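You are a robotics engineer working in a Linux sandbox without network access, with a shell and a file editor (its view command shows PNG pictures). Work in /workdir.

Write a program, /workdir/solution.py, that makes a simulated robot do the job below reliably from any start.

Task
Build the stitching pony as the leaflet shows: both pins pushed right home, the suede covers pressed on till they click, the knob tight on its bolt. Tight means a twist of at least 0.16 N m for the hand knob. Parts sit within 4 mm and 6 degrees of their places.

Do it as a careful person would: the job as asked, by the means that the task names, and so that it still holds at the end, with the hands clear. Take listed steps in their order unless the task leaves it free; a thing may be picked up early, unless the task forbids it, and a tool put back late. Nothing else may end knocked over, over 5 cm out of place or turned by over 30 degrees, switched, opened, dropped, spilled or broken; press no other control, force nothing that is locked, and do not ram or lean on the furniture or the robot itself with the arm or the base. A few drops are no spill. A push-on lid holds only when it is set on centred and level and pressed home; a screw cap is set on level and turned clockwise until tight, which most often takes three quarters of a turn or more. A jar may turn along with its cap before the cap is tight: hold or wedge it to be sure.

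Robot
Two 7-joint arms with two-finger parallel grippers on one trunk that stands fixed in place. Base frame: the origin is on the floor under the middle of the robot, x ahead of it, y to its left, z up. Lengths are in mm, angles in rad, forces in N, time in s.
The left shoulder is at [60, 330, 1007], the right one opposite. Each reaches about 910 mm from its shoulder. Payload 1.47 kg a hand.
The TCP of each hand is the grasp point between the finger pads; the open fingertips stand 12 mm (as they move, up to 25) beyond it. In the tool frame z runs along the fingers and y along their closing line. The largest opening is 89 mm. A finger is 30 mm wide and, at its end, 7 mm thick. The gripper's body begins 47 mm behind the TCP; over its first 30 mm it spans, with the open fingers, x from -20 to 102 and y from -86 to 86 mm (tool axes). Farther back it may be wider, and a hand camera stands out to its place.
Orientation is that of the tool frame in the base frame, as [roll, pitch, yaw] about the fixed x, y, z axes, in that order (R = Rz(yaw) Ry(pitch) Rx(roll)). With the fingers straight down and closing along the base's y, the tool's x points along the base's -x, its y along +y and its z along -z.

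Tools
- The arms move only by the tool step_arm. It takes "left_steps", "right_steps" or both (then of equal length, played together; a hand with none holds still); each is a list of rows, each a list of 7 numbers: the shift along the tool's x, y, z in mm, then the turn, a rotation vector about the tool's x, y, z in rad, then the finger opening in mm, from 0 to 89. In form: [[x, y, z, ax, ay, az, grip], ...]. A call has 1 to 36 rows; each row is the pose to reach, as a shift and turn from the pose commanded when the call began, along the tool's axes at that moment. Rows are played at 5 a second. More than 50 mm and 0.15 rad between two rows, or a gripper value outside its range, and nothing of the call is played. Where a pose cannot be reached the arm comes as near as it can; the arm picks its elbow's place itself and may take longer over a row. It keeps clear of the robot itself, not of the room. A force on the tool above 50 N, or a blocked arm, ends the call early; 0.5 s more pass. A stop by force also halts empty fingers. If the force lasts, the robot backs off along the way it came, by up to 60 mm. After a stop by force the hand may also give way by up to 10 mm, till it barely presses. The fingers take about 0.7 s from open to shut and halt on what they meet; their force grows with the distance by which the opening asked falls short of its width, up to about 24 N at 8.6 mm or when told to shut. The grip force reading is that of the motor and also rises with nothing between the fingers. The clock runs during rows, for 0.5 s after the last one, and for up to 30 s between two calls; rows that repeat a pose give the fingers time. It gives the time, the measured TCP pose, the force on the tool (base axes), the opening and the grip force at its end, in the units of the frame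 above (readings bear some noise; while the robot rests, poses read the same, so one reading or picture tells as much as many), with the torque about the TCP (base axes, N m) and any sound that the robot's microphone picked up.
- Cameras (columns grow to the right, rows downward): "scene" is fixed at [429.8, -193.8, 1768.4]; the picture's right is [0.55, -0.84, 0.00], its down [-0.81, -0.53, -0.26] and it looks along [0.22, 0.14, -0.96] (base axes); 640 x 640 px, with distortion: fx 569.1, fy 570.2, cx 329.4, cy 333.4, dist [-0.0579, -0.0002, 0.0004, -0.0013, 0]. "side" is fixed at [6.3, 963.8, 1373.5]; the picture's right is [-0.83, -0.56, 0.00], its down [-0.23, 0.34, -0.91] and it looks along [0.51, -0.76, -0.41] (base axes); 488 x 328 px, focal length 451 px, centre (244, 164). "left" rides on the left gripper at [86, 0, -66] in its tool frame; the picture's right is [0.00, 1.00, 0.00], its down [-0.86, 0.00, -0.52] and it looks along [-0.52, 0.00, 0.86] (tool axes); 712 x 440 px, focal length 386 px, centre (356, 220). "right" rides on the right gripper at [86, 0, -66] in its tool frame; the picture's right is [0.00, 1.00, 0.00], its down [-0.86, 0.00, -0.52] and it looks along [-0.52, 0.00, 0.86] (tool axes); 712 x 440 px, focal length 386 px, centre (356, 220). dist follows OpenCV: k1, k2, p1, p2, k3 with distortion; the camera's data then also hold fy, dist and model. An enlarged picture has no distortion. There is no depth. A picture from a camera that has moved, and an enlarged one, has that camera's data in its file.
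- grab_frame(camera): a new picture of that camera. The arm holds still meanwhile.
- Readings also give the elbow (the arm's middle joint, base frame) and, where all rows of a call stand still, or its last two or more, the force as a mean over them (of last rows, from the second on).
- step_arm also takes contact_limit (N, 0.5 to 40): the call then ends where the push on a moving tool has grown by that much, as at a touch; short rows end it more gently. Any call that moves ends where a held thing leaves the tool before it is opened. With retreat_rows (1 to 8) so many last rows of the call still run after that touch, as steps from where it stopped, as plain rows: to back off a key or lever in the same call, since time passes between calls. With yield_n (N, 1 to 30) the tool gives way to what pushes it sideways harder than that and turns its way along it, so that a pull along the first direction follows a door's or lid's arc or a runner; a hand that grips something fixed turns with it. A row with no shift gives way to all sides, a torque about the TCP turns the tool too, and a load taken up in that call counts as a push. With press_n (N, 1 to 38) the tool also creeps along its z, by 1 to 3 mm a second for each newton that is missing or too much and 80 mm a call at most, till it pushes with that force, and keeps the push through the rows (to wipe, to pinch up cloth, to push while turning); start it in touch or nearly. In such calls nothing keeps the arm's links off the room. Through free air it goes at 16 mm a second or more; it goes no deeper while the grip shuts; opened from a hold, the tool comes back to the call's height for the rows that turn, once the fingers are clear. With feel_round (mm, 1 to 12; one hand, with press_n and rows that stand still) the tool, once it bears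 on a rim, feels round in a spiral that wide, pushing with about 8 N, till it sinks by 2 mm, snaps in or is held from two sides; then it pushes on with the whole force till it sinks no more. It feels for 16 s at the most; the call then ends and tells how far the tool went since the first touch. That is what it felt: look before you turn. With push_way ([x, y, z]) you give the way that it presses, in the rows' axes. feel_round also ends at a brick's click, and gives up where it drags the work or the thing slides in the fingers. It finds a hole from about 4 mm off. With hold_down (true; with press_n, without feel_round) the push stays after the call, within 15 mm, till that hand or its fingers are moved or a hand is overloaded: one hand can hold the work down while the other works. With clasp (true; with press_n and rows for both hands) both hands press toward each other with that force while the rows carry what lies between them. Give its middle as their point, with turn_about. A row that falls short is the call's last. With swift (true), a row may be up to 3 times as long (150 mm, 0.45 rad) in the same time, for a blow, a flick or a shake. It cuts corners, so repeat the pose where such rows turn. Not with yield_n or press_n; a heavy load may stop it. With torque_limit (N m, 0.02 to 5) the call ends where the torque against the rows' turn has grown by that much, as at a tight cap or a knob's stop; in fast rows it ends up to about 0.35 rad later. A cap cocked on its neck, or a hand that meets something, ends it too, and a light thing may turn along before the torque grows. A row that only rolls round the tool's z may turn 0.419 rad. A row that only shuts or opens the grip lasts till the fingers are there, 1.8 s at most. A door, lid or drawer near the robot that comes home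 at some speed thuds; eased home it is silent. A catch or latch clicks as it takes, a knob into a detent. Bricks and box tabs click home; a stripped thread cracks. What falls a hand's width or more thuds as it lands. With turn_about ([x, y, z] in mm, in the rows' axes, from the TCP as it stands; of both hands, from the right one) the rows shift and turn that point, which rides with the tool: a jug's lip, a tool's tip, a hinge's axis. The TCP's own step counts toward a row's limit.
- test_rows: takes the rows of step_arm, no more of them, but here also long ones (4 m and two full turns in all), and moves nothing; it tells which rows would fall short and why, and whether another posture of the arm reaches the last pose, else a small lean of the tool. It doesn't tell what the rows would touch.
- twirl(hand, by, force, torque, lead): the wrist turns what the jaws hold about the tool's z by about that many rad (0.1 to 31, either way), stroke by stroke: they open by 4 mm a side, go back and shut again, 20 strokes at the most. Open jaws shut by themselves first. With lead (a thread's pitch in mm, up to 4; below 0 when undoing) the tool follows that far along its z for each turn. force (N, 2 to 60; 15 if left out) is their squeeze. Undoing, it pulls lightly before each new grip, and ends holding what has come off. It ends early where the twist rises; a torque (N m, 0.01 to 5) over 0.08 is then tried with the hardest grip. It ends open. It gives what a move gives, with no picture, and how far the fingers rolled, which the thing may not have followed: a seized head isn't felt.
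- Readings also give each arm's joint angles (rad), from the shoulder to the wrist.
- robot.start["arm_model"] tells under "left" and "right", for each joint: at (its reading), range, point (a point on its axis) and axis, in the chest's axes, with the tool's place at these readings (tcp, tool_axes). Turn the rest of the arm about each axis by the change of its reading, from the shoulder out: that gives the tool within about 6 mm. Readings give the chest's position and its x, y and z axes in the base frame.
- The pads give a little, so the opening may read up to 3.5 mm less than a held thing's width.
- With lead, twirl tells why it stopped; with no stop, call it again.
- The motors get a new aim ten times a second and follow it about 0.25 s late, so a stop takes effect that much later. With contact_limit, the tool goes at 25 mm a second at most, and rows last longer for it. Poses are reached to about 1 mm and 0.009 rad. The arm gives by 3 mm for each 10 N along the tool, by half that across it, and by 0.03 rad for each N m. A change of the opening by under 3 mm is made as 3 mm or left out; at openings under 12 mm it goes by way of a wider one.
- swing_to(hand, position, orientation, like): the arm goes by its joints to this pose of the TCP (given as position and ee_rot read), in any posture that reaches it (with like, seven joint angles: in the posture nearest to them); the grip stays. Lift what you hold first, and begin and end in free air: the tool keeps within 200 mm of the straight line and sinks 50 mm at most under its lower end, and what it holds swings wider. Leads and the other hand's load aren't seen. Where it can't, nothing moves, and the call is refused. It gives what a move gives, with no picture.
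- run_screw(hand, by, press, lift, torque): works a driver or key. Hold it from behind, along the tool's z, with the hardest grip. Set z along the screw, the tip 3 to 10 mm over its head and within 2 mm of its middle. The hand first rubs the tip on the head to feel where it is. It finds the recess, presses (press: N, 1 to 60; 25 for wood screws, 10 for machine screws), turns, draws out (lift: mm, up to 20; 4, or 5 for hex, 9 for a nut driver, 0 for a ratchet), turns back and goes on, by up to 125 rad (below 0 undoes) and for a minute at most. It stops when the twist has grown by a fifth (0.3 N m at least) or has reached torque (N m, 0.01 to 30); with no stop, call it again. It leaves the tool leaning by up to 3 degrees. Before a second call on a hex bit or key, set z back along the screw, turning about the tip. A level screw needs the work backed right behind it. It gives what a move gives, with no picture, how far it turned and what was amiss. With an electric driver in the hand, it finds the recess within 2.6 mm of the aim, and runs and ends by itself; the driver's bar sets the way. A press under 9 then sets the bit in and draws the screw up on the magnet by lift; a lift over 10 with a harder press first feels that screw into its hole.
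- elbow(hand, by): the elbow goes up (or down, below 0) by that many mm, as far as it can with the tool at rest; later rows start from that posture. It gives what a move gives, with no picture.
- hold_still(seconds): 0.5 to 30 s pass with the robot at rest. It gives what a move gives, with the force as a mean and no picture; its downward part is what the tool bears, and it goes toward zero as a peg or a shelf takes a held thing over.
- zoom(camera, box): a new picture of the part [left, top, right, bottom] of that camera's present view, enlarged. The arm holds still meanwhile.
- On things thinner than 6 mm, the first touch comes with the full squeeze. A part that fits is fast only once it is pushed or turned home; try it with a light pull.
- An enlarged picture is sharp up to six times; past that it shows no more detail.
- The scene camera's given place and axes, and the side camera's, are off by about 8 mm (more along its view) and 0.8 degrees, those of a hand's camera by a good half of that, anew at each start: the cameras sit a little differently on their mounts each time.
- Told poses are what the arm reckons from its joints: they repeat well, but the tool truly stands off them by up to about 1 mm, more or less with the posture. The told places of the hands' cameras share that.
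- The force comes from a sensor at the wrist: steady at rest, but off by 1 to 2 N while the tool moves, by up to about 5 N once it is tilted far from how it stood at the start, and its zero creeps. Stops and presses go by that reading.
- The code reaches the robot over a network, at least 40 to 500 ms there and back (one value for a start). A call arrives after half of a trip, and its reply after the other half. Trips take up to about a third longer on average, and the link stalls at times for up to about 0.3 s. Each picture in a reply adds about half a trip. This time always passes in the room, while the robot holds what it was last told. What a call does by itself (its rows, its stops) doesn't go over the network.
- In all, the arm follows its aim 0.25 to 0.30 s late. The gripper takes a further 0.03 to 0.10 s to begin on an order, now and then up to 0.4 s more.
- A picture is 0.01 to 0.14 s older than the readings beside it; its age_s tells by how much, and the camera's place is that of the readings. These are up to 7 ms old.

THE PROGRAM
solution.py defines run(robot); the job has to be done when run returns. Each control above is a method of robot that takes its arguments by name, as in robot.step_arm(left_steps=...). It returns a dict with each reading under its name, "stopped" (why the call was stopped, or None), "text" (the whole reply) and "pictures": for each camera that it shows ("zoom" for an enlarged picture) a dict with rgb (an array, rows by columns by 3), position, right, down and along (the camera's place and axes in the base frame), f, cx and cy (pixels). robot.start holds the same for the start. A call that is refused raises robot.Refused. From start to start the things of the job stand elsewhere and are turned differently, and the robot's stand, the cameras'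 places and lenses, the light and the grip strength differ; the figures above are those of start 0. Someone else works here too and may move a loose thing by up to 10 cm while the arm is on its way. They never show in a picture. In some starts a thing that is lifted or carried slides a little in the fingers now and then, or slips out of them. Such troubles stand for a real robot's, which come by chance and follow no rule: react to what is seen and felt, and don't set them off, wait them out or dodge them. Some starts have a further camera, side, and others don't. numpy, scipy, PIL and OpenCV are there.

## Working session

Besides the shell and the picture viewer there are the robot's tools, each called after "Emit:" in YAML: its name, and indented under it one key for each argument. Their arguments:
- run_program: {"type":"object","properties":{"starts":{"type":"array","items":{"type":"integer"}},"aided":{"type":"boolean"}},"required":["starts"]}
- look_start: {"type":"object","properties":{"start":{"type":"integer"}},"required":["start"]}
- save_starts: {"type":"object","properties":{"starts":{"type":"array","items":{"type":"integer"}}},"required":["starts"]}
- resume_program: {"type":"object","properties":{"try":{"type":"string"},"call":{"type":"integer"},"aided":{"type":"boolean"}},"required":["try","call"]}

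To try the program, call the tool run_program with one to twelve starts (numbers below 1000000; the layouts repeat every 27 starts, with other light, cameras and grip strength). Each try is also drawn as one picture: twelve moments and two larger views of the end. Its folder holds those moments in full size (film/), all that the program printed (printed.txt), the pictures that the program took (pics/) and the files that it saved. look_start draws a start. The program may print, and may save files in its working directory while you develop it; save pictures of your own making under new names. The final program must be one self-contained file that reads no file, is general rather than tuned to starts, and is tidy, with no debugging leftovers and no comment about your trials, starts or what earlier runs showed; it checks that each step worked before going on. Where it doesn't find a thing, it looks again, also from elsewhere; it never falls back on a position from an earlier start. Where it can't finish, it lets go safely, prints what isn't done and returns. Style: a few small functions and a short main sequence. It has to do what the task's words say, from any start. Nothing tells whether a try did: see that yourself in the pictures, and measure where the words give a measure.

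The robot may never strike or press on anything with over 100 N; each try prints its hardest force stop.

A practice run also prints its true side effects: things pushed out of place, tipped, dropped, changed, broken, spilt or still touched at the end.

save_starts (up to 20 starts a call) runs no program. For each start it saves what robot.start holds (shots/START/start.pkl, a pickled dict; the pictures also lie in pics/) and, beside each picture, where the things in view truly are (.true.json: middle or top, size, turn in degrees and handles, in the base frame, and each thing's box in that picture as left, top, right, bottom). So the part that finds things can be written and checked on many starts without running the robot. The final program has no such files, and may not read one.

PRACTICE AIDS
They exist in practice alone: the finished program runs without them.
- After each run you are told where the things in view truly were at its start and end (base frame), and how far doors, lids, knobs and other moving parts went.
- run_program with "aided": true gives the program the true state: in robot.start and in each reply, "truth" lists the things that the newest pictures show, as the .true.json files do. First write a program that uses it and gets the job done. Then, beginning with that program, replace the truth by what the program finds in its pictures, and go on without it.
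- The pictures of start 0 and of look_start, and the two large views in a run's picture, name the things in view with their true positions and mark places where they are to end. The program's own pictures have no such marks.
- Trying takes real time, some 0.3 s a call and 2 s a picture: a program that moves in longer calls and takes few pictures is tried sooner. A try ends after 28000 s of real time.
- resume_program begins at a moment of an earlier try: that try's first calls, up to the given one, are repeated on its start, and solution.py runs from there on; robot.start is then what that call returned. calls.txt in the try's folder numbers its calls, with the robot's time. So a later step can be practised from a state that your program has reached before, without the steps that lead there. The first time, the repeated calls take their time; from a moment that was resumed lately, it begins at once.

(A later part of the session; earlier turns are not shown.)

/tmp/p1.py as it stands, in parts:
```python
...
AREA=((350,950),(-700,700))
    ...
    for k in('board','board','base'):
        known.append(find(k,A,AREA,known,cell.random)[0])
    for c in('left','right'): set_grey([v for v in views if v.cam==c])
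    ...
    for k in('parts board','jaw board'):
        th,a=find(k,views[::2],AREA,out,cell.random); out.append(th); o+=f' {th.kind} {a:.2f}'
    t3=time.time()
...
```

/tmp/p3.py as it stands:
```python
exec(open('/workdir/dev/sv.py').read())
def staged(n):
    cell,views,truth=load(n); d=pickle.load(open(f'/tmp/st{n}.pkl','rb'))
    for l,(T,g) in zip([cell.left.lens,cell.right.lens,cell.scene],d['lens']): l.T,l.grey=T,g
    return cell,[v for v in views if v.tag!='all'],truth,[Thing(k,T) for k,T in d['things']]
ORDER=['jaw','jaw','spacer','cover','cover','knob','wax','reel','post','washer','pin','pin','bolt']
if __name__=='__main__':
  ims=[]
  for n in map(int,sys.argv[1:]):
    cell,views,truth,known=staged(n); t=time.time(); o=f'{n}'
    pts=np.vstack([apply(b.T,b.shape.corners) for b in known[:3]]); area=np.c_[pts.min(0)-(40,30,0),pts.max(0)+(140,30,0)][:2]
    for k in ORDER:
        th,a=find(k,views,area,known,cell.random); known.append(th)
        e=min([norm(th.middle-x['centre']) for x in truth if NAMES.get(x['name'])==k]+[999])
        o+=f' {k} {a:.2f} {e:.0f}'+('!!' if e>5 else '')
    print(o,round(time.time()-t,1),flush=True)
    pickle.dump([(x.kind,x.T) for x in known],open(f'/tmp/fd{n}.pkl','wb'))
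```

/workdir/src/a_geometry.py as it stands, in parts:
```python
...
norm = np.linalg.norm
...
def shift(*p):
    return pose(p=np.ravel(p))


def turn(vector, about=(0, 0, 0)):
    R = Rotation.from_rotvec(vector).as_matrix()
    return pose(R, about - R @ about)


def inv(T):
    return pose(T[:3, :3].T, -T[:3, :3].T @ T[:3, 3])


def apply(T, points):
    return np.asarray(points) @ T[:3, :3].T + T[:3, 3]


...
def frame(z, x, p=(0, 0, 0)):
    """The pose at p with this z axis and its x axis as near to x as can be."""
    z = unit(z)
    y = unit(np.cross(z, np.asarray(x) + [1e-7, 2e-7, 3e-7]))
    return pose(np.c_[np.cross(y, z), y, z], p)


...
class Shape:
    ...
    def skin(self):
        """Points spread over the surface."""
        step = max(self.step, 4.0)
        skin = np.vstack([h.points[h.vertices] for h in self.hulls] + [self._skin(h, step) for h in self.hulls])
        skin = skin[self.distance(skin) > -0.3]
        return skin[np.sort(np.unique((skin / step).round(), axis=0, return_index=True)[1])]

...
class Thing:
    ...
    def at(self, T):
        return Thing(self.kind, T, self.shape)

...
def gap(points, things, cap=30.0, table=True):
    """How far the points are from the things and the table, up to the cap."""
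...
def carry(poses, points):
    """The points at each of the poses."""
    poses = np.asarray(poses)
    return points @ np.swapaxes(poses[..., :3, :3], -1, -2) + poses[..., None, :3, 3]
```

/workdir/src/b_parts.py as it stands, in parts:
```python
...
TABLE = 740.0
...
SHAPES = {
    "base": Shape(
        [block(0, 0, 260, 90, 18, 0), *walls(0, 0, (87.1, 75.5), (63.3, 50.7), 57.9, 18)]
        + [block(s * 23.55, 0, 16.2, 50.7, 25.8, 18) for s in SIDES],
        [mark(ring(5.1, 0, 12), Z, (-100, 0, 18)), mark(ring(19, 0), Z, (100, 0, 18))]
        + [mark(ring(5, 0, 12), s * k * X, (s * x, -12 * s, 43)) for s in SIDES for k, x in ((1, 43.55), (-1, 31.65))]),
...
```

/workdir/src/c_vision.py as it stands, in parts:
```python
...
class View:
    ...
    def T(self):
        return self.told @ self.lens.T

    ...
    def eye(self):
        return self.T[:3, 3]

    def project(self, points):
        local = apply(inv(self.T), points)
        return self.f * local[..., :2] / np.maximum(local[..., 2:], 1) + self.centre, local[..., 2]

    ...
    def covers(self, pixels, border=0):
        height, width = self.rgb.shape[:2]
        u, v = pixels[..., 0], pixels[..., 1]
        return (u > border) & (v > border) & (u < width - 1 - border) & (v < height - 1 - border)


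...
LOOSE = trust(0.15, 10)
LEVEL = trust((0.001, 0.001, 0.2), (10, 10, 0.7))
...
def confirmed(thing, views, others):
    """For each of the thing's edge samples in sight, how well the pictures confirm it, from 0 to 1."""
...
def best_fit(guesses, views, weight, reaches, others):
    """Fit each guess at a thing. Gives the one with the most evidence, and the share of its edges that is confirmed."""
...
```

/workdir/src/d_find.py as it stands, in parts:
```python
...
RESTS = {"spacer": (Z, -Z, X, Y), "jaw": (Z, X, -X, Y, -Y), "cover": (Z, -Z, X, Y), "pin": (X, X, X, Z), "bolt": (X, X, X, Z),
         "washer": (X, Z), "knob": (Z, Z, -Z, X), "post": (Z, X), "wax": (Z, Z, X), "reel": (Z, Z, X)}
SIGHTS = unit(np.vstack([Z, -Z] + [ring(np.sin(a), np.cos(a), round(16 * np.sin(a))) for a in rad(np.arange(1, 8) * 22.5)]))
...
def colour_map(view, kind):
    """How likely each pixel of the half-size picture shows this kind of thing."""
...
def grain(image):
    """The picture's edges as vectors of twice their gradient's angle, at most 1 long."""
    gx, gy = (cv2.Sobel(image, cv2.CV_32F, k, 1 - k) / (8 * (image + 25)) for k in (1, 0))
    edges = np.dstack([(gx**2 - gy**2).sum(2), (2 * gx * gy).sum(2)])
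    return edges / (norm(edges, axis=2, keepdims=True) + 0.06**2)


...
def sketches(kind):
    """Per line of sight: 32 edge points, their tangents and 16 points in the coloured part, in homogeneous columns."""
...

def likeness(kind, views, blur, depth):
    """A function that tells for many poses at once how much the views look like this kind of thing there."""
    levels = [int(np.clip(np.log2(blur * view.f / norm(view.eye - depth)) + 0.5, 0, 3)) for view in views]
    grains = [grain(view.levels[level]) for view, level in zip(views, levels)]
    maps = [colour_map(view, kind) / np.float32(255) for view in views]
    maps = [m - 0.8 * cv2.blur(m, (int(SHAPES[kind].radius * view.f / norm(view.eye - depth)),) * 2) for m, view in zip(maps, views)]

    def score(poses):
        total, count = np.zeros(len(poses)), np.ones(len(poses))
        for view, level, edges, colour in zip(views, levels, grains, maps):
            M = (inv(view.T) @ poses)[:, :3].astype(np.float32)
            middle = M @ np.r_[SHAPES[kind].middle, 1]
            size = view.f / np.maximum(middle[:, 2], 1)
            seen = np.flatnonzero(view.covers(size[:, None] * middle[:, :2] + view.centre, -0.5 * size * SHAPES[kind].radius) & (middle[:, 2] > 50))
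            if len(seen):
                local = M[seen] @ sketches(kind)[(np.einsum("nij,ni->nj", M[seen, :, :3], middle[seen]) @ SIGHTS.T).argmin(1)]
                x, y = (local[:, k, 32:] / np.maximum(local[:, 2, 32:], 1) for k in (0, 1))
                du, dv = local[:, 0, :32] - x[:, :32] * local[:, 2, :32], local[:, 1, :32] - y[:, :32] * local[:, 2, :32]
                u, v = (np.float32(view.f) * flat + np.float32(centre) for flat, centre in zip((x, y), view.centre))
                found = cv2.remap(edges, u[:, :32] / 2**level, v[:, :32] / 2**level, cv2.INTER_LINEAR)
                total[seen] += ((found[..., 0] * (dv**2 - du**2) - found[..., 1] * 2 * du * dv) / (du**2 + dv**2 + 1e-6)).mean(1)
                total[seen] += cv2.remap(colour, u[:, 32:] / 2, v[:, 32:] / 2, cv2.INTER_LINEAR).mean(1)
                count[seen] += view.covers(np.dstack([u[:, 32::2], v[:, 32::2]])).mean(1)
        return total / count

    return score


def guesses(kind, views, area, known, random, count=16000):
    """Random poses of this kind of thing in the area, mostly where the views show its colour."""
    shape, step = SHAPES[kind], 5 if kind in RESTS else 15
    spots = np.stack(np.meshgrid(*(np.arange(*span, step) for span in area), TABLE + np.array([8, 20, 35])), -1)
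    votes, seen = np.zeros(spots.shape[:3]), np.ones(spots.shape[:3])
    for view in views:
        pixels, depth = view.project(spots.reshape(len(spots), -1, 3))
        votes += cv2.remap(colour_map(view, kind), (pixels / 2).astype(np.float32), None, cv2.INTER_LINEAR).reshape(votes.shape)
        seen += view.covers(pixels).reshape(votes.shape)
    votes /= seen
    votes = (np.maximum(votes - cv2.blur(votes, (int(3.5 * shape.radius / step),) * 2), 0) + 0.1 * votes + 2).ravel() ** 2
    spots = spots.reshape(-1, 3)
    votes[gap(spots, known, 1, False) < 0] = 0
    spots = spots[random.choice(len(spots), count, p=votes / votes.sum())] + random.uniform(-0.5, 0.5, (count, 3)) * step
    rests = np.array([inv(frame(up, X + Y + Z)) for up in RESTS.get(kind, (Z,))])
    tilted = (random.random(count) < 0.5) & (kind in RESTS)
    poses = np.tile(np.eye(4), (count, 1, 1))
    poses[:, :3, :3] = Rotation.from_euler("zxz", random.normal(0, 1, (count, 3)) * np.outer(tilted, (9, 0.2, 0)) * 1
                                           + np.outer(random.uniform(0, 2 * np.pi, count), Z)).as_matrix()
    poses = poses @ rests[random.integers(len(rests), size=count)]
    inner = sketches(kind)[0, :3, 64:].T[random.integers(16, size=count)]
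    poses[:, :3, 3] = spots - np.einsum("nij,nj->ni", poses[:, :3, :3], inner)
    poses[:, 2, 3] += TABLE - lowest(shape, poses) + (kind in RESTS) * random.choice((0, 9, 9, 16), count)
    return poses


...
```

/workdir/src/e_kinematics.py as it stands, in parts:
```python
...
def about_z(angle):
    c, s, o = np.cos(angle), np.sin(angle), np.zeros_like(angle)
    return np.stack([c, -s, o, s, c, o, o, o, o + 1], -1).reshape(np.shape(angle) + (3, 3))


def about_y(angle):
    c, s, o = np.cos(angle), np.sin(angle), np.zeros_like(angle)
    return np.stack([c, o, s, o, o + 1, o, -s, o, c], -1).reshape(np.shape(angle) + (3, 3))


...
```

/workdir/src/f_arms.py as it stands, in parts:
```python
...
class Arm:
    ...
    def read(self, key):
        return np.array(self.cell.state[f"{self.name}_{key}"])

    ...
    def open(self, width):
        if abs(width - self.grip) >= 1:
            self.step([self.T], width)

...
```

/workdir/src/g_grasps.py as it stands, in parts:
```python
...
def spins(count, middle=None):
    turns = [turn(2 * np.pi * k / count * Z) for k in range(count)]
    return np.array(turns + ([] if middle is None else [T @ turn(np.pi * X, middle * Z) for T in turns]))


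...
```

View /tmp/m.png

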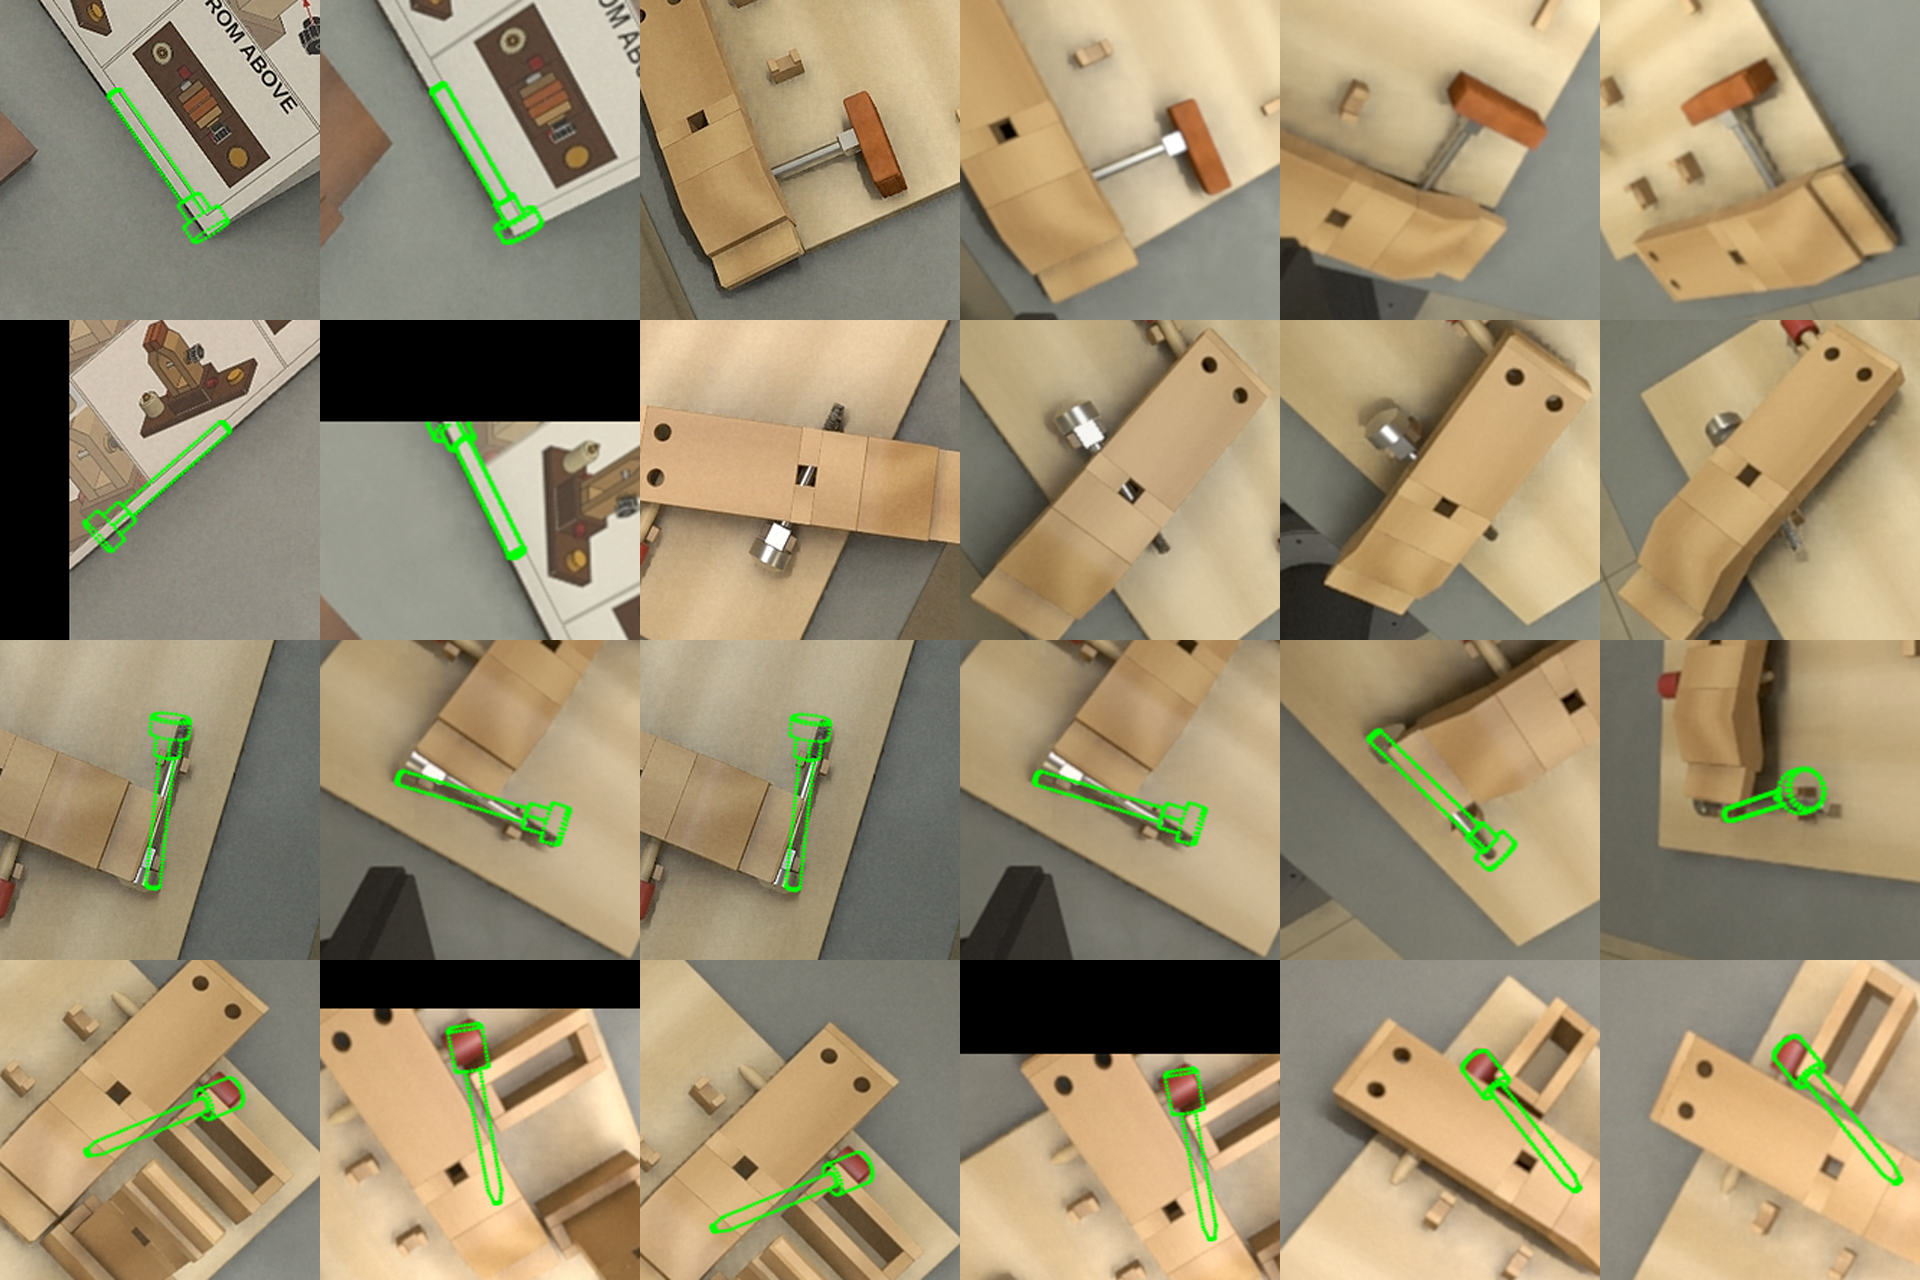

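```bash
cd /workdir && python3 - <<'E'
s=open('src/d_find.py').read()
a=s.index('def likeness'); b=s.index('def guesses')
s=s[:a]+'''def unexplained(view, known):
    """A half-size mask that is 0 where the picture shows a hand or a known thing that others don't lie on."""
    mask = np.ones(view.levels[1].shape[:2], np.float32)
    for thing in (*known, *view.blockers):
        if thing.kind in (*RESTS, "leaflet", "fingers"):
            for hull in thing.shape.hulls:
                pixels, depth = view.project(apply(thing.T, hull.points))
                if depth.min() > 10:
                    cv2.fillConvexPoly(mask, cv2.convexHull((pixels / 2).round().astype(np.int32)), 0)
    return mask


class Clues:
    """What the views show of the colour and the edges of a kind of thing, where no known thing explains it."""

    def __init__(self, kind, views, known, near):
        self.kind, self.shape, self.views, self.known = kind, SHAPES[kind], views, known
        self.sizes = [norm(view.eye - near) / view.f for view in views]
        self.masks, self.colours = [unexplained(view, known) for view in views], []
        for view, size, mask in zip(views, self.sizes, self.masks):
            colour = colour_map(view, kind) * mask / 255
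            self.colours.append(mask * (colour - 0.7 * cv2.blur(colour, (int(1.3 * self.shape.radius / size),) * 2)))

    def focus(self, blur):
        """Take the edges from pictures whose pixels are about this wide (mm)."""
        self.edges = []
        for view, size, mask in zip(self.views, self.sizes, self.masks):
            level = int(np.clip(np.log2(blur / size) + 0.5, 0, 3))
            edges = grain(view.levels[level])
            mask = cv2.resize(cv2.erode(mask, None), edges.shape[1::-1], interpolation=cv2.INTER_AREA)
            self.edges.append((2**level, np.dstack([edges * mask[..., None], mask])))

    def likeness(self, poses):
        total, count = np.zeros(len(poses)), np.ones(len(poses))
        for view, (scale, edges), colour in zip(self.views, self.edges, self.colours):
            M = (inv(view.T) @ poses)[:, :3].astype(np.float32)
            middle = M @ np.r_[self.shape.middle, 1]
            size = view.f / np.maximum(middle[:, 2:], 1)
            seen = view.covers(size * middle[:, :2] + view.centre, -0.5 * size[:, 0] * self.shape.radius) & (middle[:, 2] > 50)
            if seen.any():
                local = M[seen] @ sketches(self.kind)[(np.einsum("nij,ni->nj", M[seen, :, :3], middle[seen]) @ SIGHTS.T).argmin(1)]
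                flat = local[:, :2, 32:] / np.maximum(local[:, 2:, 32:], 1)
                du, dv = np.moveaxis(local[:, :2, :32] - flat[..., :32] * local[:, 2:, :32], 1, 0)
                u, v = np.moveaxis(np.float32(view.f) * flat + view.centre[:, None].astype(np.float32), 1, 0)
                cos, sin, shown = cv2.split(cv2.remap(edges, u[:, :32] / scale, v[:, :32] / scale, cv2.INTER_LINEAR))
                total[seen] += ((cos * (dv**2 - du**2) - 2 * sin * du * dv) / (du**2 + dv**2 + 1e-6)).mean(1)
                total[seen] += cv2.remap(colour, u[:, 32:] / 2, v[:, 32:] / 2, cv2.INTER_LINEAR).mean(1)
                count[seen] += 0.3 + 0.7 * shown.mean(1)
        return total / count

    def best(self, poses, count, apart):
        """The best poses that stay out of the known things, without those that put the shape nearly where a better one does."""
        scores = self.likeness(poses)
        order = np.argsort(-scores)[:20 * count]
        clash = (gap(carry(poses[order], sketches(self.kind)[0, :3, 64:].T), self.known, 1, False) < -0.3).mean(1)
        poses = poses[order[np.argsort(clash - scores[order])]]
        axes = poses[:, :3, :3] * (self.shape.high - self.shape.low) / 2
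        marks = np.c_[carry(poses, np.array([self.shape.middle, self.shape.skin.mean(0)])).reshape(-1, 6),
                      (axes @ np.swapaxes(axes, 1, 2)).reshape(-1, 9) / self.shape.radius / 2]
        chosen, free = [], np.ones(len(poses), bool)
        while free.any() and len(chosen) < count:
            chosen.append(free.argmax())
            free &= norm(marks - marks[chosen[-1]], axis=1) > apart
        return poses[chosen]

    def spots(self, area, count, random):
        """Random points low over the area, mostly where the views agree on the colour."""
        step = 5 if self.kind in RESTS else 15
        grid = np.stack(np.meshgrid(*(np.arange(*span, step) for span in area), TABLE + np.array([8, 20, 35])), -1)
        grid, votes, seen = grid.reshape(len(grid), -1, 3), 0, 1
        for view, colour in zip(self.views, self.colours):
            pixels = view.project(grid)[0]
            votes, seen = votes + cv2.remap(colour, (pixels / 2).astype(np.float32), None, cv2.INTER_LINEAR), seen + view.covers(pixels)
        odds = (np.maximum(votes / seen, 0).ravel() + 0.02) ** 2
        return grid.reshape(-1, 3)[random.choice(len(odds), count, p=odds / odds.sum())] + random.uniform(-step / 2, step / 2, (count, 3))


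def lowest(shape, poses):
    return (poses[:, 2, :3] @ shape.corners.T).min(1) + poses[:, 2, 3]


def rest_poses(kind):
    return np.array([inv(frame(up, X + Y + Z)) for up in RESTS.get(kind, (Z,))])


def guesses(kind, spots, random):
    """Random poses in which this kind of thing covers the spots and rests on the table or a little above it."""
    count, loose = len(spots), kind in RESTS
    spin, tilt = random.uniform(0, 2 * np.pi, (2, count)), loose * random.choice((0, 0.2), count) * random.normal(size=count)
    poses = np.tile(np.eye(4), (count, 1, 1))
    poses[:, :3, :3] = about_z(spin[0]) @ about_y(tilt) @ about_z(spin[1])
    poses = poses @ random.choice(rest_poses(kind), count)
    poses[:, :3, 3] = spots - np.einsum("nij,nj->ni", poses[:, :3, :3], random.choice(sketches(kind)[0, :3, 64:].T, count))
    poses[:, 2, 3] += TABLE - lowest(SHAPES[kind], poses) + loose * random.choice((0, 9, 9, 16), count)
    return poses


def jiggled(kind, poses, by, random):
    """For each pose itself and eleven others near it."""
    shape, poses = SHAPES[kind], np.repeat(poses, 12, axis=0)
    steps = random.normal(0, by, (len(poses), 6)) * random.choice((0, 0, 1, 2), (len(poses), 6))
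    steps *= 1 if kind in RESTS else (0, 0, 1, 1, 1, 0)
    steps[::12] = 0
    middles = carry(poses, shape.middle[None])[:, 0]
    poses[:, :3, :3] = Rotation.from_rotvec(steps[:, :3] / shape.radius).as_matrix() @ poses[:, :3, :3]
    poses[:, :3, 3] = middles + steps[:, 3:] - poses[:, :3, :3] @ shape.middle
    poses[:, 2, 3] += np.maximum(TABLE - lowest(shape, poses), 0)
    return poses


def candidates(kind, views, area, known, random):
    """A few likely things of this kind in the area: random guesses that have climbed to where they look best."""
    clues = Clues(kind, views, known, np.r_[np.mean(area, axis=1), TABLE])
    poses = guesses(kind, clues.spots(area, 12000, random), random)
    for share, count in ((1, 120), (2, 40), (3, 12)):
        blur = clues.shape.radius**0.5 / share
        clues.focus(blur)
        poses = clues.best(poses, count, 2 * blur)
        for _ in range(10):
            tries = jiggled(kind, poses, 0.7 * blur, random)
            poses = tries[12 * np.arange(len(poses)) + clues.likeness(tries).reshape(-1, 12).argmax(1)]
    return [Thing(kind, T) for T in clues.best(poses, 3, 4 * blur)]


def lookalikes(thing):
    """The thing as it is, and turned or slid in the ways that leave its outline nearly the same."""
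    turns = {"spacer": (X, X / 2, -X / 2), "jaw": (Z,), "cover": (X,), "knob": (X, Z / 6), "wax": (X,), "bolt": (Z / 4,),
             "base": (Z,), "board": (Z / 2,)}.get(thing.kind, ())
    slides = (-7, 7) if thing.kind in ("jaw", "pin", "bolt", "post") else ()
    centre = thing.shape.middle * (Z if thing.kind == "jaw" else 1)
    return [thing.at(thing.T @ T) for T in [turn(np.pi * way, centre) for way in (0 * Z, *turns)] + [shift(by * Z) for by in slides]]


SURE = 0.6


def find(kind, views, area, known, random, hints=(), searches=2):
    """The likeliest thing of this kind, from the hints or else in the area, and the share of its edges that is confirmed."""
    weight, reaches = LOOSE if kind in RESTS else LEVEL, np.array([1, 0.6, 0.35, 0.2]) * SHAPES[kind].radius ** 0.5
    found, share = list(hints), 0
    for search in range(not hints, searches + 1):
        found += candidates(kind, views, area, known, random) if search else []
        thing, _ = best_fit(found, views, weight, reaches[:3], known)
        thing, share = best_fit(lookalikes(thing), views, weight, reaches[kind != "board":], known)
        found = [thing]
        if share > SURE:
            break
    return found[0], share
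'''
open('src/d_find.py','w').write(s)
s=open('/tmp/p1.py').read()
s=s.replace("th,a=find(k,views[::2],AREA,out,cell.random);","th,a=find(k,views[::2],AREA,out,cell.random,[Thing(k,b.T@S) for b in bs for S in spins(4)]); bs=[b for b in bs if norm(b.middle-th.middle)>100];")
s=s.replace("find(k,A,AREA,known,cell.random)","find(k,A,AREA,known,cell.random,searches=1)")
open('/tmp/p1.py','w').write(s)
E
export OMP_NUM_THREADS=1 OPENBLAS_NUM_THREADS=1
python3 /tmp/p1.py 6 7 8 9 10 11 > /tmp/o1 & python3 /tmp/p1.py 12 13 14 15 16 18 > /tmp/o2; wait; cat /tmp/o1 /tmp/o2
python3 /tmp/p3.py 6 7 8 9 10 11 > /tmp/o1 & python3 /tmp/p3.py 12 13 14 15 16 18 > /tmp/o2; wait; cat /tmp/o1 /tmp/o2
```

```text
6 base 0.86 parts board 0.75 jaw board 0.67 | 0.88 0.9 0.2 | 0.77  | 0.68 1.3 0.1 leaflet 0.67 [1042.34 -203.74  875.81] [0.8 1.3 2.3 1.  2.2]
7 base 0.77 parts board 0.79 jaw board 0.68 | 0.84 2.1 0.3 | 0.78 2.5 0.1 | 0.70 1.3 0.2 leaflet 0.69 [984.05  11.23 874.77] [0.6 1.3 2.3 0.9 2. ]
8 base 0.85 parts board 0.73 jaw board 0.72 | 0.91 0.6 0.4 | 0.77 1.5 0.2 | 0.74 0.9 0.3 leaflet 0.67 [ 968.17 -145.03  875.14] [0.6 1.2 1.6 0.8 1.6]
9 base 0.84 parts board 0.76 jaw board 0.71 | 0.90 0.6 0.2 | 0.76 1.6 0.0 | 0.74 1.1 0.2 leaflet 0.60 [1010.5   -65.49  875.78] [0.4 1.  1.6 0.8 2.6]
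10 base 0.82 parts board 0.83 jaw board 0.65 | 0.86 0.6 0.3 | 0.83  | 0.67 1.2 0.3 leaflet 0.67 [1065.45   -8.49  875.19] [0.5 1.1 2.  0.9 1.8]
11 base 0.78 parts board 0.74 jaw board 0.71 | 0.87 1.6 0.6 | 0.77 2.3 0.1 | 0.72 2.6 0.5 leaflet 0.62 [1009.71 -123.61  874.84] [0.6 1.3 1.9 0.9 2. ]
12 base 0.84 parts board 0.76 jaw board 0.68 | 0.89 1.7 0.0 | 0.77 1.9 0.1 | 0.69 1.9 0.0 leaflet 0.64 [1037.81 -255.55  875.41] [0.8 1.3 2.3 1.  2.2]
13 base 0.80 parts board 0.71 jaw board 0.72 | 0.86 1.6 0.1 | 0.77 2.5 0.0 | 0.73 1.5 0.1 leaflet 0.71 [991.99  31.17 875.02] [0.6 1.3 2.3 1.  1.8]
14 base 0.74 parts board 0.68 jaw board 0.67 | 0.79 1.7 0.3 | 0.70 2.3 0.1 | 0.67 1.5 0.0 leaflet 0.65 [1045.42 -214.3   875.33] [0.5 1.1 1.7 0.7 1.6]
15 base 0.76 parts board 0.66 jaw board 0.64 | 0.83 3.2 0.0 | 0.72 2.7 0.4 | 0.67 3.4 0.6 leaflet 0.64 [981.78 -43.99 874.7 ] [0.4 1.  1.7 0.9 1.7]
16 base 0.84 parts board 0.76 jaw board 0.64 | 0.87 1.2 0.4 | 0.80  | 0.64 1.7 0.1 leaflet 0.68 [1066.98   29.49  875.61] [0.5 1.2 2.1 1.  2. ]
18 base 0.73 parts board 0.64 jaw board 0.65 | 0.78 1.2 0.3 | 0.67 1.6 0.0 | 0.67 1.5 0.0 leaflet 0.68 [1023.27 -183.08  874.66] [0.6 1.3 3.9 1.1 2. ]
6 jaw 0.84 1 jaw 0.82 1 spacer 0.85 1 cover 0.79 1 cover 0.88 1 knob 0.77 1 wax 0.87 1 reel 0.78 1 post 0.82 1 washer 0.81 1 pin 0.76 1 pin 0.87 2 bolt 0.81 1 19.7
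7 jaw 0.71 2 jaw 0.72 1 spacer 0.83 1 cover 0.79 1 cover 0.83 1 knob 0.79 1 wax 0.84 2 reel 0.76 2 post 0.81 1 washer 0.79 2 pin 0.78 3 pin 0.61 1 bolt 0.69 6!! 19.0
8 jaw 0.83 1 jaw 0.85 1 spacer 0.91 1 cover 0.76 1 cover 0.92 1 knob 0.81 1 wax 0.87 1 reel 0.79 1 post 0.86 1 washer 0.80 1 pin 0.54 51!! pin 0.80 1 bolt 0.81 2 20.5
9 jaw 0.77 1 jaw 0.85 1 spacer 0.88 1 cover 0.86 1 cover 0.89 1 knob 0.82 0 wax 0.84 1 reel 0.79 1 post 0.86 0 washer 0.80 1 pin 0.82 1 pin 0.83 1 bolt 0.77 1 21.1
10 jaw 0.82 1 jaw 0.85 1 spacer 0.87 1 cover 0.78 2 cover 0.90 0 knob 0.80 1 wax 0.86 1 reel 0.79 2 post 0.85 1 washer 0.81 2 pin 0.79 1 pin 0.79 2 bolt 0.79 2 20.3
11 jaw 0.79 1 jaw 0.79 2 spacer 0.80 2 cover 0.85 1 cover 0.75 2 knob 0.78 2 wax 0.78 1 reel 0.75 1 post 0.77 1 washer 0.82 1 pin 0.79 1 pin 0.74 1 bolt 0.75 3 19.1
12 jaw 0.79 1 jaw 0.78 2 spacer 0.85 2 cover 0.87 2 cover 0.84 2 knob 0.77 1 wax 0.84 1 reel 0.79 1 post 0.72 4 washer 0.80 2 pin 0.81 2 pin 0.66 6!! bolt 0.69 6!! 20.4
13 jaw 0.85 1 jaw 0.80 1 spacer 0.90 1 cover 0.80 2 cover 0.84 1 knob 0.76 1 wax 0.78 1 reel 0.75 0 post 0.75 2 washer 0.76 1 pin 0.75 0 pin 0.80 1 bolt 0.76 2 20.9
14 jaw 0.79 2 jaw 0.63 1 spacer 0.80 2 cover 0.76 2 cover 0.77 2 knob 0.78 2 wax 0.80 2 reel 0.71 2 post 0.73 2 washer 0.75 2 pin 0.67 3 pin 0.68 2 bolt 0.73 2 19.6
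15 jaw 0.73 4 jaw 0.73 2 spacer 0.73 3 cover 0.78 4 cover 0.72 4 knob 0.75 2 wax 0.72 3 reel 0.72 3 post 0.79 2 washer 0.72 2 pin 0.52 41!! pin 0.75 2 bolt 0.72 3 19.7
16 jaw 0.76 0 jaw 0.82 1 spacer 0.87 1 cover 0.87 1 cover 0.89 1 knob 0.79 1 wax 0.83 1 reel 0.76 1 post 0.83 1 washer 0.81 2 pin 0.85 2 pin 0.77 1 bolt 0.51 47!! 21.5
18 jaw 0.73 2 jaw 0.63 2 spacer 0.69 1 cover 0.72 2 cover 0.81 1 knob 0.80 2 wax 0.70 2 reel 0.72 1 post 0.78 1 washer 0.80 1 pin 0.71 1 pin 0.69 1 bolt 0.66 2 18.9
```

```bash
cd /workdir
for r in 020 021 022; do echo == $r; cut -c1-230 runs/${r}_start17/printed.txt | head -60; done; cat /tmp/e7.py
```

```text
== 020
  refine bolt [566.7 256.5 765.5] rot [ 67.  -71.6  65.7] 0.81
plan bolt left 4.2 22 pick z [-0.04, -0.49, -0.87] put z [0.0, -0.5, -0.87] 4.6 s
[211 t396] shut off [-0.  -0.2 -0.4] 0.5deg F[0.  0.  1.1] M[ 90. -10.   0.] w22.0 
  in hand moved [ 0.  -1.8 -0.5] [-0.4 -0.7 -0.7] 0.79
[218 t416] probe short -2.6  off [ 0.5 -2.6 -1.1] 0.2deg F[-0.2 -0.1  0.6] M[100. -10. -10.] w22.0 
poke -0.0833724878780614 [ 0. -1.  0.]
[225 t435] poke 3 off [0.4 3.4 0.1] 0.3deg F[0.5 0.1 0.9] M[160.  20. -90.] w0.0 
[226 t436] poke 1 off [-0.2  0.7  0. ] 0.2deg F[0.6 0.3 0.6] M[ 150.   20. -110.] w0.0 
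[227 t437] poke 0 off [0.  0.4 0. ] 0.2deg F[0.  1.  0.9] M[ 150.   20. -130.] w0.0 
[228 t438] poke -1 off [ 0.1 -0.1  0. ] 0.5deg F[0.8 1.9 1. ] M[ 150.   20. -110.] w0.0 
[229 t438] poke -2 off [-0.1 -2.7  0.2] 0.4deg F[1.1 1.7 1.1] M[140.  20. -70.] w0.0 
checkpoint bolt 229 020_start17
  refine washer [ 668.2 -264.7  765.6] rot [-72.  -69.1 -70.6] 0.81
plan washer right 5.8 27.4 pick z [-0.01, -0.28, -0.96] put z [0.48, 0.26, -0.84] 3.0 s
[239 t457] shut off [ 0.8 -0.1  0.5] 0.2deg F[ 1.2 -0.2  2.1] M[110.   0.  10.] w27.3 
  in hand moved [-1.9  0.4  0.4] [0.2 0.  0.6] 0.86
seat err [0. 0. 0.] [0. 0. 0.]
[244 t469] probe short 19.3  the force on the tool changed off [  0.5 -19.3  -0.8] 0.2deg F[-0.1 -1.  -0.1] M[100.   0.  30.] w27.3 
[247 t472] probe short 17.6  the force on the tool changed off [  1.9 -17.6   0.4] 0.5deg F[ 0.  -1.5 -0.2] M[110.  20.  50.] w27.3 
[250 t476] probe short 16.4  the force on the tool changed off [  0.6 -16.4  -1.5] 0.2deg F[ 0.  -1.   0.1] M[100.  30.  50.] w27.3 
[253 t479] probe short -1.8  off [-1.5  1.8 -1.2] 0.5deg F[ 0.3 -1.9 -0.1] M[130.  10.  70.] w27.3 
checkpoint washer 255 020_start17
  refine knob [ 662.9 -364.8  763.5] rot [  4.6   1.2 172.6] 0.88
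[265 t501] shut off [-0.1  0.1  0.3] 0.2deg F[ 0.2 -0.7  0.3] M[120.  40.   0.] w36.4 
  in hand moved [0.  1.3 0.5] [ 3.7 -1.1 -2.1] 0.79
checkpoint knobheld 268 020_start17
[270 t511] knob touch off [ 0.4 11.4  0. ] 0.3deg F[-0.6 -1.1 -0.7] M[-110.  -10.  -20.] w36.0 stopped in row 12 (right hand): CONTACT
checkpoint knobon 270 020_start17
== 021
[-0.5  0.8  0.5  1.8  1.3  1.4 -2.5] [[-0.  1.  0.]
 [ 0. -0.  1.]
 [ 1.  0. -0.]]
[271 t513] roll 2.09 at [1.5 1.1 1.9] [  0.5   0.4 119.8] Mz -0.049 L[-0.5  2.8  0.9] q7 -0.46 F[-0.1 -3.9  2.1] M[230. -50. -90.] w36.0 
clock: 512.8
left_position: [598.1, 16.8, 865.7]
left_ee_rot: [1.573, -1.044, 0.003]
left_force: [-0.5, 2.8, 0.9]
left_moment: [0.16, 0.0, -0.13]
left_width: 0.0
left_finger_force: 22.3
left_joint angles: [-0.876, 1.813, 1.405, 1.864, -0.147, 0.552, -1.203]
left_elbow: [281.0, 514.0, 927.9]
right_position: [596.3, -130.7, 866.0]
right_ee_rot: [-1.566, 0.519, -0.003]
right_force: [-0.1, -3.9, 2.1]
right_moment: [0.23, -0.05, -0.09]
right_width: 36.0
right_finger_force: 27.8
right_joint angles: [-0.377, 0.827, 0.347, 1.784, 1.326, 1.433, -0.457]
right_elbow: [298.0, -405.0, 1169.1]
right joints allow a turn about the tool's z of: [3.491, -2.618]
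chest position: [0.0, 0.0, 1007.0]
chest axes: [[1.0, 0.0, 0.0], [0.0, 1.0, 0.0], [0.0, 0.0, 1.0]]
[273 t517] roll -4.19 at [1.8 0.2 3. ] [  0.   -0.3 -91.9] Mz -0.010 L[ 0.5 -0.4  0.9] q7 -3.06 F[-0.2 -0.8  0.5] M[-50. -10. -60.] w45.8 right hand out of reach, approached as far as the arm can: row 10 (row 10: joint 2, 7 at its
[275 t522] roll 4.19 at [ 1.4 -0.2  6.1] [  0.3  -0.3 148.7] Mz -0.040 L[0.2 2.7 1.8] q7 0.29 F[-1.  -4.4  1.9] M[ 70. -40. -10.] w35.7 
[277 t526] roll -4.19 at [ 1.4 -0.4  7.6] [  0.4  -0.1 -92.1] Mz -0.020 L[ 0.4 -0.1  0.9] q7 -3.06 F[-0.1 -0.6  0.2] M[-10. -20. -40.] w45.5 
[279 t531] roll 4.19 at [1.  0.2 9.8] [ -0.1  -0.1 148.5] Mz -0.039 L[0.9 2.9 0.9] q7 0.28 F[-1.2 -4.9  1. ] M[100. -40. -30.] w35.7 
[281 t535] roll -4.19 at [ 2.3 -0.4 10.6] [  0.2  -0.1 -91.8] Mz -0.020 L[ 0.5 -0.2  0.7] q7 -3.06 F[-0.1 -0.6  0.4] M[-20. -20. -50.] w46.5 
[283 t539] roll 4.19 at [ 1.7 -1.2 12.4] [  0.    0.1 148.6] Mz -0.049 L[1.  2.1 0.3] q7 0.28 F[-1.2 -3.3  1.5] M[150. -50.  30.] w34.6 
[285 t543] roll -4.19 at [ 2.  -0.5 13.2] [  0.2  -0.2 -92. ] Mz -0.020 L[ 0.5 -0.2  0.7] q7 -3.06 F[-0.1 -0.6  0.5] M[-50. -20. -40.] w45.5 
[287 t548] roll 4.19 at [ 1.2 -0.4 15.4] [  0.   -0.5 148.7] Mz -0.051 L[1.2 2.4 0.9] q7 0.28 F[-1.2 -3.5  1.1] M[130. -50.  60.] w34.6 
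[289 t552] roll -4.19 at [ 1.9 -0.3 16.5] [  0.   -0.1 -91.7] Mz -0.020 L[ 0.6 -0.2  0.8] q7 -3.06 F[-0.4 -0.5  0.4] M[-40. -20. -80.] w45.5 
[291 t556] roll 4.19 at [ 0.9 -0.4 18.6] [  0.1  -0.5 148.6] Mz -0.051 L[1.1 2.5 0.9] q7 0.28 F[-1.1 -3.6  1.1] M[ 60. -50.  70.] w35.3 
[293 t560] roll -4.19 at [ 2.   0.1 18.7] [  0.1  -0.4 -92.2] Mz -0.029 L[ 0.5 -0.5  0.8] q7 -3.06 F[-0.4 -0.9  0.4] M[-30. -30. -80.] w45.8 
[295 t564] roll 4.19 at [ 1.1 -0.6 21.3] [  0.   -0.2 148.8] Mz -0.050 L[1.4 1.9 1.1] q7 0.28 F[-1.6 -3.4  1. ] M[ 30. -50.  20.] w35.7 
[297 t568] roll -4.19 at [ 2.  -0.4 21.9] [  0.3  -0.4 -92.1] Mz -0.009 L[ 0.4 -0.4  1. ] q7 -3.06 F[-0.5 -0.6  0.5] M[ -40.  -10. -100.] w46.5 
[299 t573] roll 4.19 at [ 0.7 -0.3 23.8] [ -0.1   0.1 148.2] Mz -0.040 L[0.5 1.4 0.4] q7 0.26 F[-0.1 -3.3  0.7] M[ 10. -40. -40.] w35.7 
[300 t574] still F[ 0.2 -3.3  0.5] M[ 30. -40. -40.] w35.7 
checkpoint knobturned 300 021_start17
== 022
[303 t579] roll -3.67 at [ -1.   -0.5 -13.3] [  0.3   0.3 149.7] Mz -0.019 L[ 0.4 -0.4  0.8] q7 -2.71 F[-0.1 -0.7  0.3] M[-30. -20. -50.] w46.5 
[305 t582] roll 3.14 at [ -0.1   0.2 -13.3] [  0.1  -0.2 -30. ] Mz -0.050 L[ 0.3 -0.3  0.8] q7 -0.22 F[-0.6 -0.6  0.4] M[-30. -50. -90.] w35.7 
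[307 t586] roll -3.14 at [ -0.5  -0.9 -13.4] [  0.   -0.1 149.8] Mz -0.009 L[ 0.4 -0.2  0.7] q7 -2.72 F[-0.3 -0.8  0. ] M[ 20. -10. -70.] w46.5 
[309 t589] roll 3.14 at [ -0.4  -0.7 -13.3] [ -0.1   0.1 -30.1] Mz -0.039 L[ 0.2 -0.2  0.8] q7 -0.22 F[-0.8 -0.6  0.5] M[-40. -40. -90.] w34.6 
[311 t593] roll -3.14 at [ -0.5  -1.1 -13.6] [  0.3  -0.1 149.8] Mz -0.010 L[ 0.3 -0.2  0.7] q7 -2.71 F[ 0.  -0.6  0.5] M[-60. -10. -40.] w45.5 
[313 t595] roll 3.14 at [  1.5   0.5 -13.6] [  -0.6    0.1 -156.2] Mz -0.022 L[0.4 0.  0.6] q7 -1.99 F[ 1.9 -0.6  0.3] M[-200.  -20.   30.] w35.7 stopped in row 4 (right hand): the torque grew by the amount asked
clock: 595.0
left_position: [598.0, 16.2, 865.7]
left_ee_rot: [1.571, -1.044, 0.005]
left_force: [0.4, 0.0, 0.6]
left_moment: [0.1, 0.02, -0.08]
left_width: 0.0
left_finger_force: 22.8
left_joint angles: [-0.873, 1.813, 1.405, 1.864, -0.145, 0.548, -1.204]
left_elbow: [281.0, 512.9, 928.1]
right_position: [595.2, -121.9, 863.8]
right_ee_rot: [1.672, -1.426, 3.034]
right_force: [1.9, -0.6, 0.3]
right_moment: [-0.2, -0.02, 0.03]
right_width: 35.7
right_finger_force: 28.4
right_joint angles: [-1.089, 1.662, 1.33, 1.899, 0.031, 0.744, -1.991]
right_elbow: [239.9, -563.9, 968.1]
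right joints allow a turn about the tool's z of: [5.76, -1.396]
chest position: [0.2, 0.2, 1007.0]
chest axes: [[1.0, 0.0002, -0.0001], [-0.0002, 1.0, -0.0002], [0.0001, 0.0002, 1.0]]
stopped in row 4 (right hand): the torque grew by the amount asked; the commanded pose is now the measured one
[314 t596] still F[-0.2 -0.3  0.3] M[-200.  -10.  -30.] w35.7 
[315 t598] roll 0.50 at [  0.2  -0.9 -13.9] [  -0.2    0.4 -143.8] Mz -0.209 L[ 0.5 -0.3  0.8] q7 -1.83 F[-0.9 -0.6  0.4] M[ -20. -210.  -80.] w35.7 stopped in row 7 (right hand): the torque grew by the amount asked
[316 t599] still F[-0.9 -0.4  0.2] M[  40. -230.  -40.] w35.7 
[317 t602] roll 0.50 at [  0.4  -1.9 -14.6] [  -0.2    0.2 -121.1] Mz -0.380 L[ 0.5 -0.3  0.7] q7 -1.52 F[-0.1 -1.3  1.2] M[  10. -380.    0.] w34.3 stopped in row 10 (right hand): the torque grew by the amount asked
[318 t604] still F[-0.1 -0.2  0.4] M[-110. -370.  -90.] w34.3 
[319 t606] roll 0.50 at [  0.   -3.8 -14.7] [   0.     0.8 -109.7] Mz -0.409 L[ 0.5 -0.3  0.7] q7 -1.37 F[ 0.7 -0.4  1.4] M[ -60. -410. -220.] w35.3 stopped in row 6 (right hand): the torque grew by the amount asked
[320 t607] still F[ 0.5 -0.6  1.1] M[ -50. -390. -200.] w35.3 
clock: 622.2
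left_position: [597.9, 15.7, 865.8]
left_ee_rot: [1.571, -1.044, 0.005]
left_force: [0.5, -0.3, 0.8]
left_mean force: [0.51, -0.3, 0.82]
left_moment: [0.13, 0.01, -0.1]
left_width: 0.0
left_finger_force: 23.0
left_joint angles: [-0.873, 1.815, 1.405, 1.862, -0.145, 0.548, -1.204]
left_elbow: [281.0, 512.9, 928.1]
right_position: [598.3, -123.4, 868.3]
right_ee_rot: [-1.583, -0.436, -0.004]
right_force: [-0.3, -0.5, 0.6]
right_mean force: [-0.73, -0.54, 0.8]
right_moment: [-0.08, -0.01, -0.06]
right_width: 52.8
right_finger_force: 0.1
right_joint angles: [-0.998, 1.391, 1.201, 1.869, 0.466, 0.819, -0.991]
right_elbow: [259.0, -548.9, 1041.0]
chest position: [0.0, 0.0, 1007.0]
chest axes: [[1.0, 0.0, 0.0], [0.0, 1.0, 0.0], [0.0, 0.0, 1.0]]
fingers rolled: 0.262
strokes: 2
stopped: the twist at the wrist rose to the torque asked for
checkpoint knobtight 322 022_start17
def run(robot):
    cell=restore(robot,'pinheld0'); N[0]=164; base=cell.all('base')[0]; cell.left.carry(None); cell.left.grip=89.; cell.right.grip=31.
    base.T=shift(594,-54,740)@turn(rad(-90)*Z); cell.all('spacer')[0].T=base.T@SEAT['spacer']
    for k,S in enumerate((np.eye(4),HALF_TURN)): cell.all('pin')[k].T=base.T@S@SEAT['pin']; cell.all('jaw')[k].T=base.T@S@SEAT['jaw']
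    cell.left.park(); cell.right.park()
    for k,cover in [(1,cell.all('cover')[1])]:
        arm=cell.left; vs=refine(arm,cover); draw(vs[1],[cover],f'cover{k}'); jaw=cell.all('jaw')[1-k]; goal=jaw.T@shift(14,0,170)
        arm,w,tool,end=plan(cell,cover,goal,35*Z,arms=[arm]); pick(arm,cover,tool,w,60*Z); spin=inv(jaw.T)@nearest(goal,cover,end,arm)
        arm.go(shift(0,0,35)@end,end,but=[jaw]); arm.reserve(end); v=arm.other.look(apply(goal,(0,0,25)),170,(-.7,-.7,.3)); inhand(arm,[jaw],[v]); draw(v,[cover,jaw],f'cover{k}_other')
        end=jaw.T@spin@inv(arm.hold); r=arm.line(shift(0,0,24)@end); say(arm,'above',r,end)
        for d in (16,10,6,3,1,-1,-3,-5,-7):
            r=arm.line(shift(0,0,d)@end,pace=3); say(arm,f'in {d}',r,end)
            if arm.read('force')[2]>28: break
        r=arm.line(shift(0,0,1)@end,pace=3); say(arm,'ease',r,end);r=arm.line(shift(0,0,3)@end,pace=3); say(arm,'pull',r,end); arm.line(end)
        release(arm,w); v=arm.other.picture(); fit({cover:LOOSE},[v,arm.picture()],(3,2,1.2,1.2),rest(cell,cover)); print(rel(base,cover,goal)); keep(cell,f'cover{k}')

    arm=cell.left; bolt=cell.all('bolt')[0]; arm.other.park()
    vs=[arm.look(apply(bolt.T,(0,0,10)),130,d) for d in ((0,-.5,1),(-.7,-.5,1))]; T0=bolt.T; res=[]
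    for a in range(0,90,15):
        bolt.T=T0@turn(rad(a)*Z); fit({bolt:LOOSE},vs,(4,3,2,1.2,1.2),rest(cell,bolt)); res.append((agreement(bolt,vs),bolt.T)); print(a,round(res[-1][0],3),round(np.degrees(rotvec(inv(T0)@bolt.T))[2],1))
    bolt.T=max(res,key=lambda r:r[0])[1]; draw(vs[0],[bolt],'bolt0'); draw(vs[1],[bolt],'bolt1')
    goal=base.T@SEAT['bolt']; way=-95*goal[:3,2]
    arm,w,tool,end=plan(cell,bolt,goal,way,arms=[arm]); pick(arm,bolt,tool,w,60*Z); goal=nearest(goal,bolt,end,arm); spin=inv(base.T)@goal
    arm.go(shift(way)@end,end,but=[base]); arm.reserve(end,shift(way/2)@end); v=arm.other.look(apply(goal,(0,0,-45)),170,np.array([-1,0,.4])); inhand(arm,[base],[v]); draw(v,[bolt,base],f'bolt_other'); keep(cell,'boltheld')
    goal=base.T@spin; end=goal@inv(arm.hold); r=arm.line(shift(-90*goal[:3,2])@end); say(arm,'before',r,end)
    for d in (75,60,40,20,14,10,5,2,-1):
        r=arm.line(shift(-d*goal[:3,2])@end,pace=4,contact_limit=4); say(arm,f'in {d}',r,end)
        if r['stopped']: break
    v=arm.other.picture(); inhand(arm,[base],[v]); draw(v,[bolt,base],f'bolt_in');print(rel(base,bolt,base.T@spin),show(base)); keep(cell,f'boltin')
```

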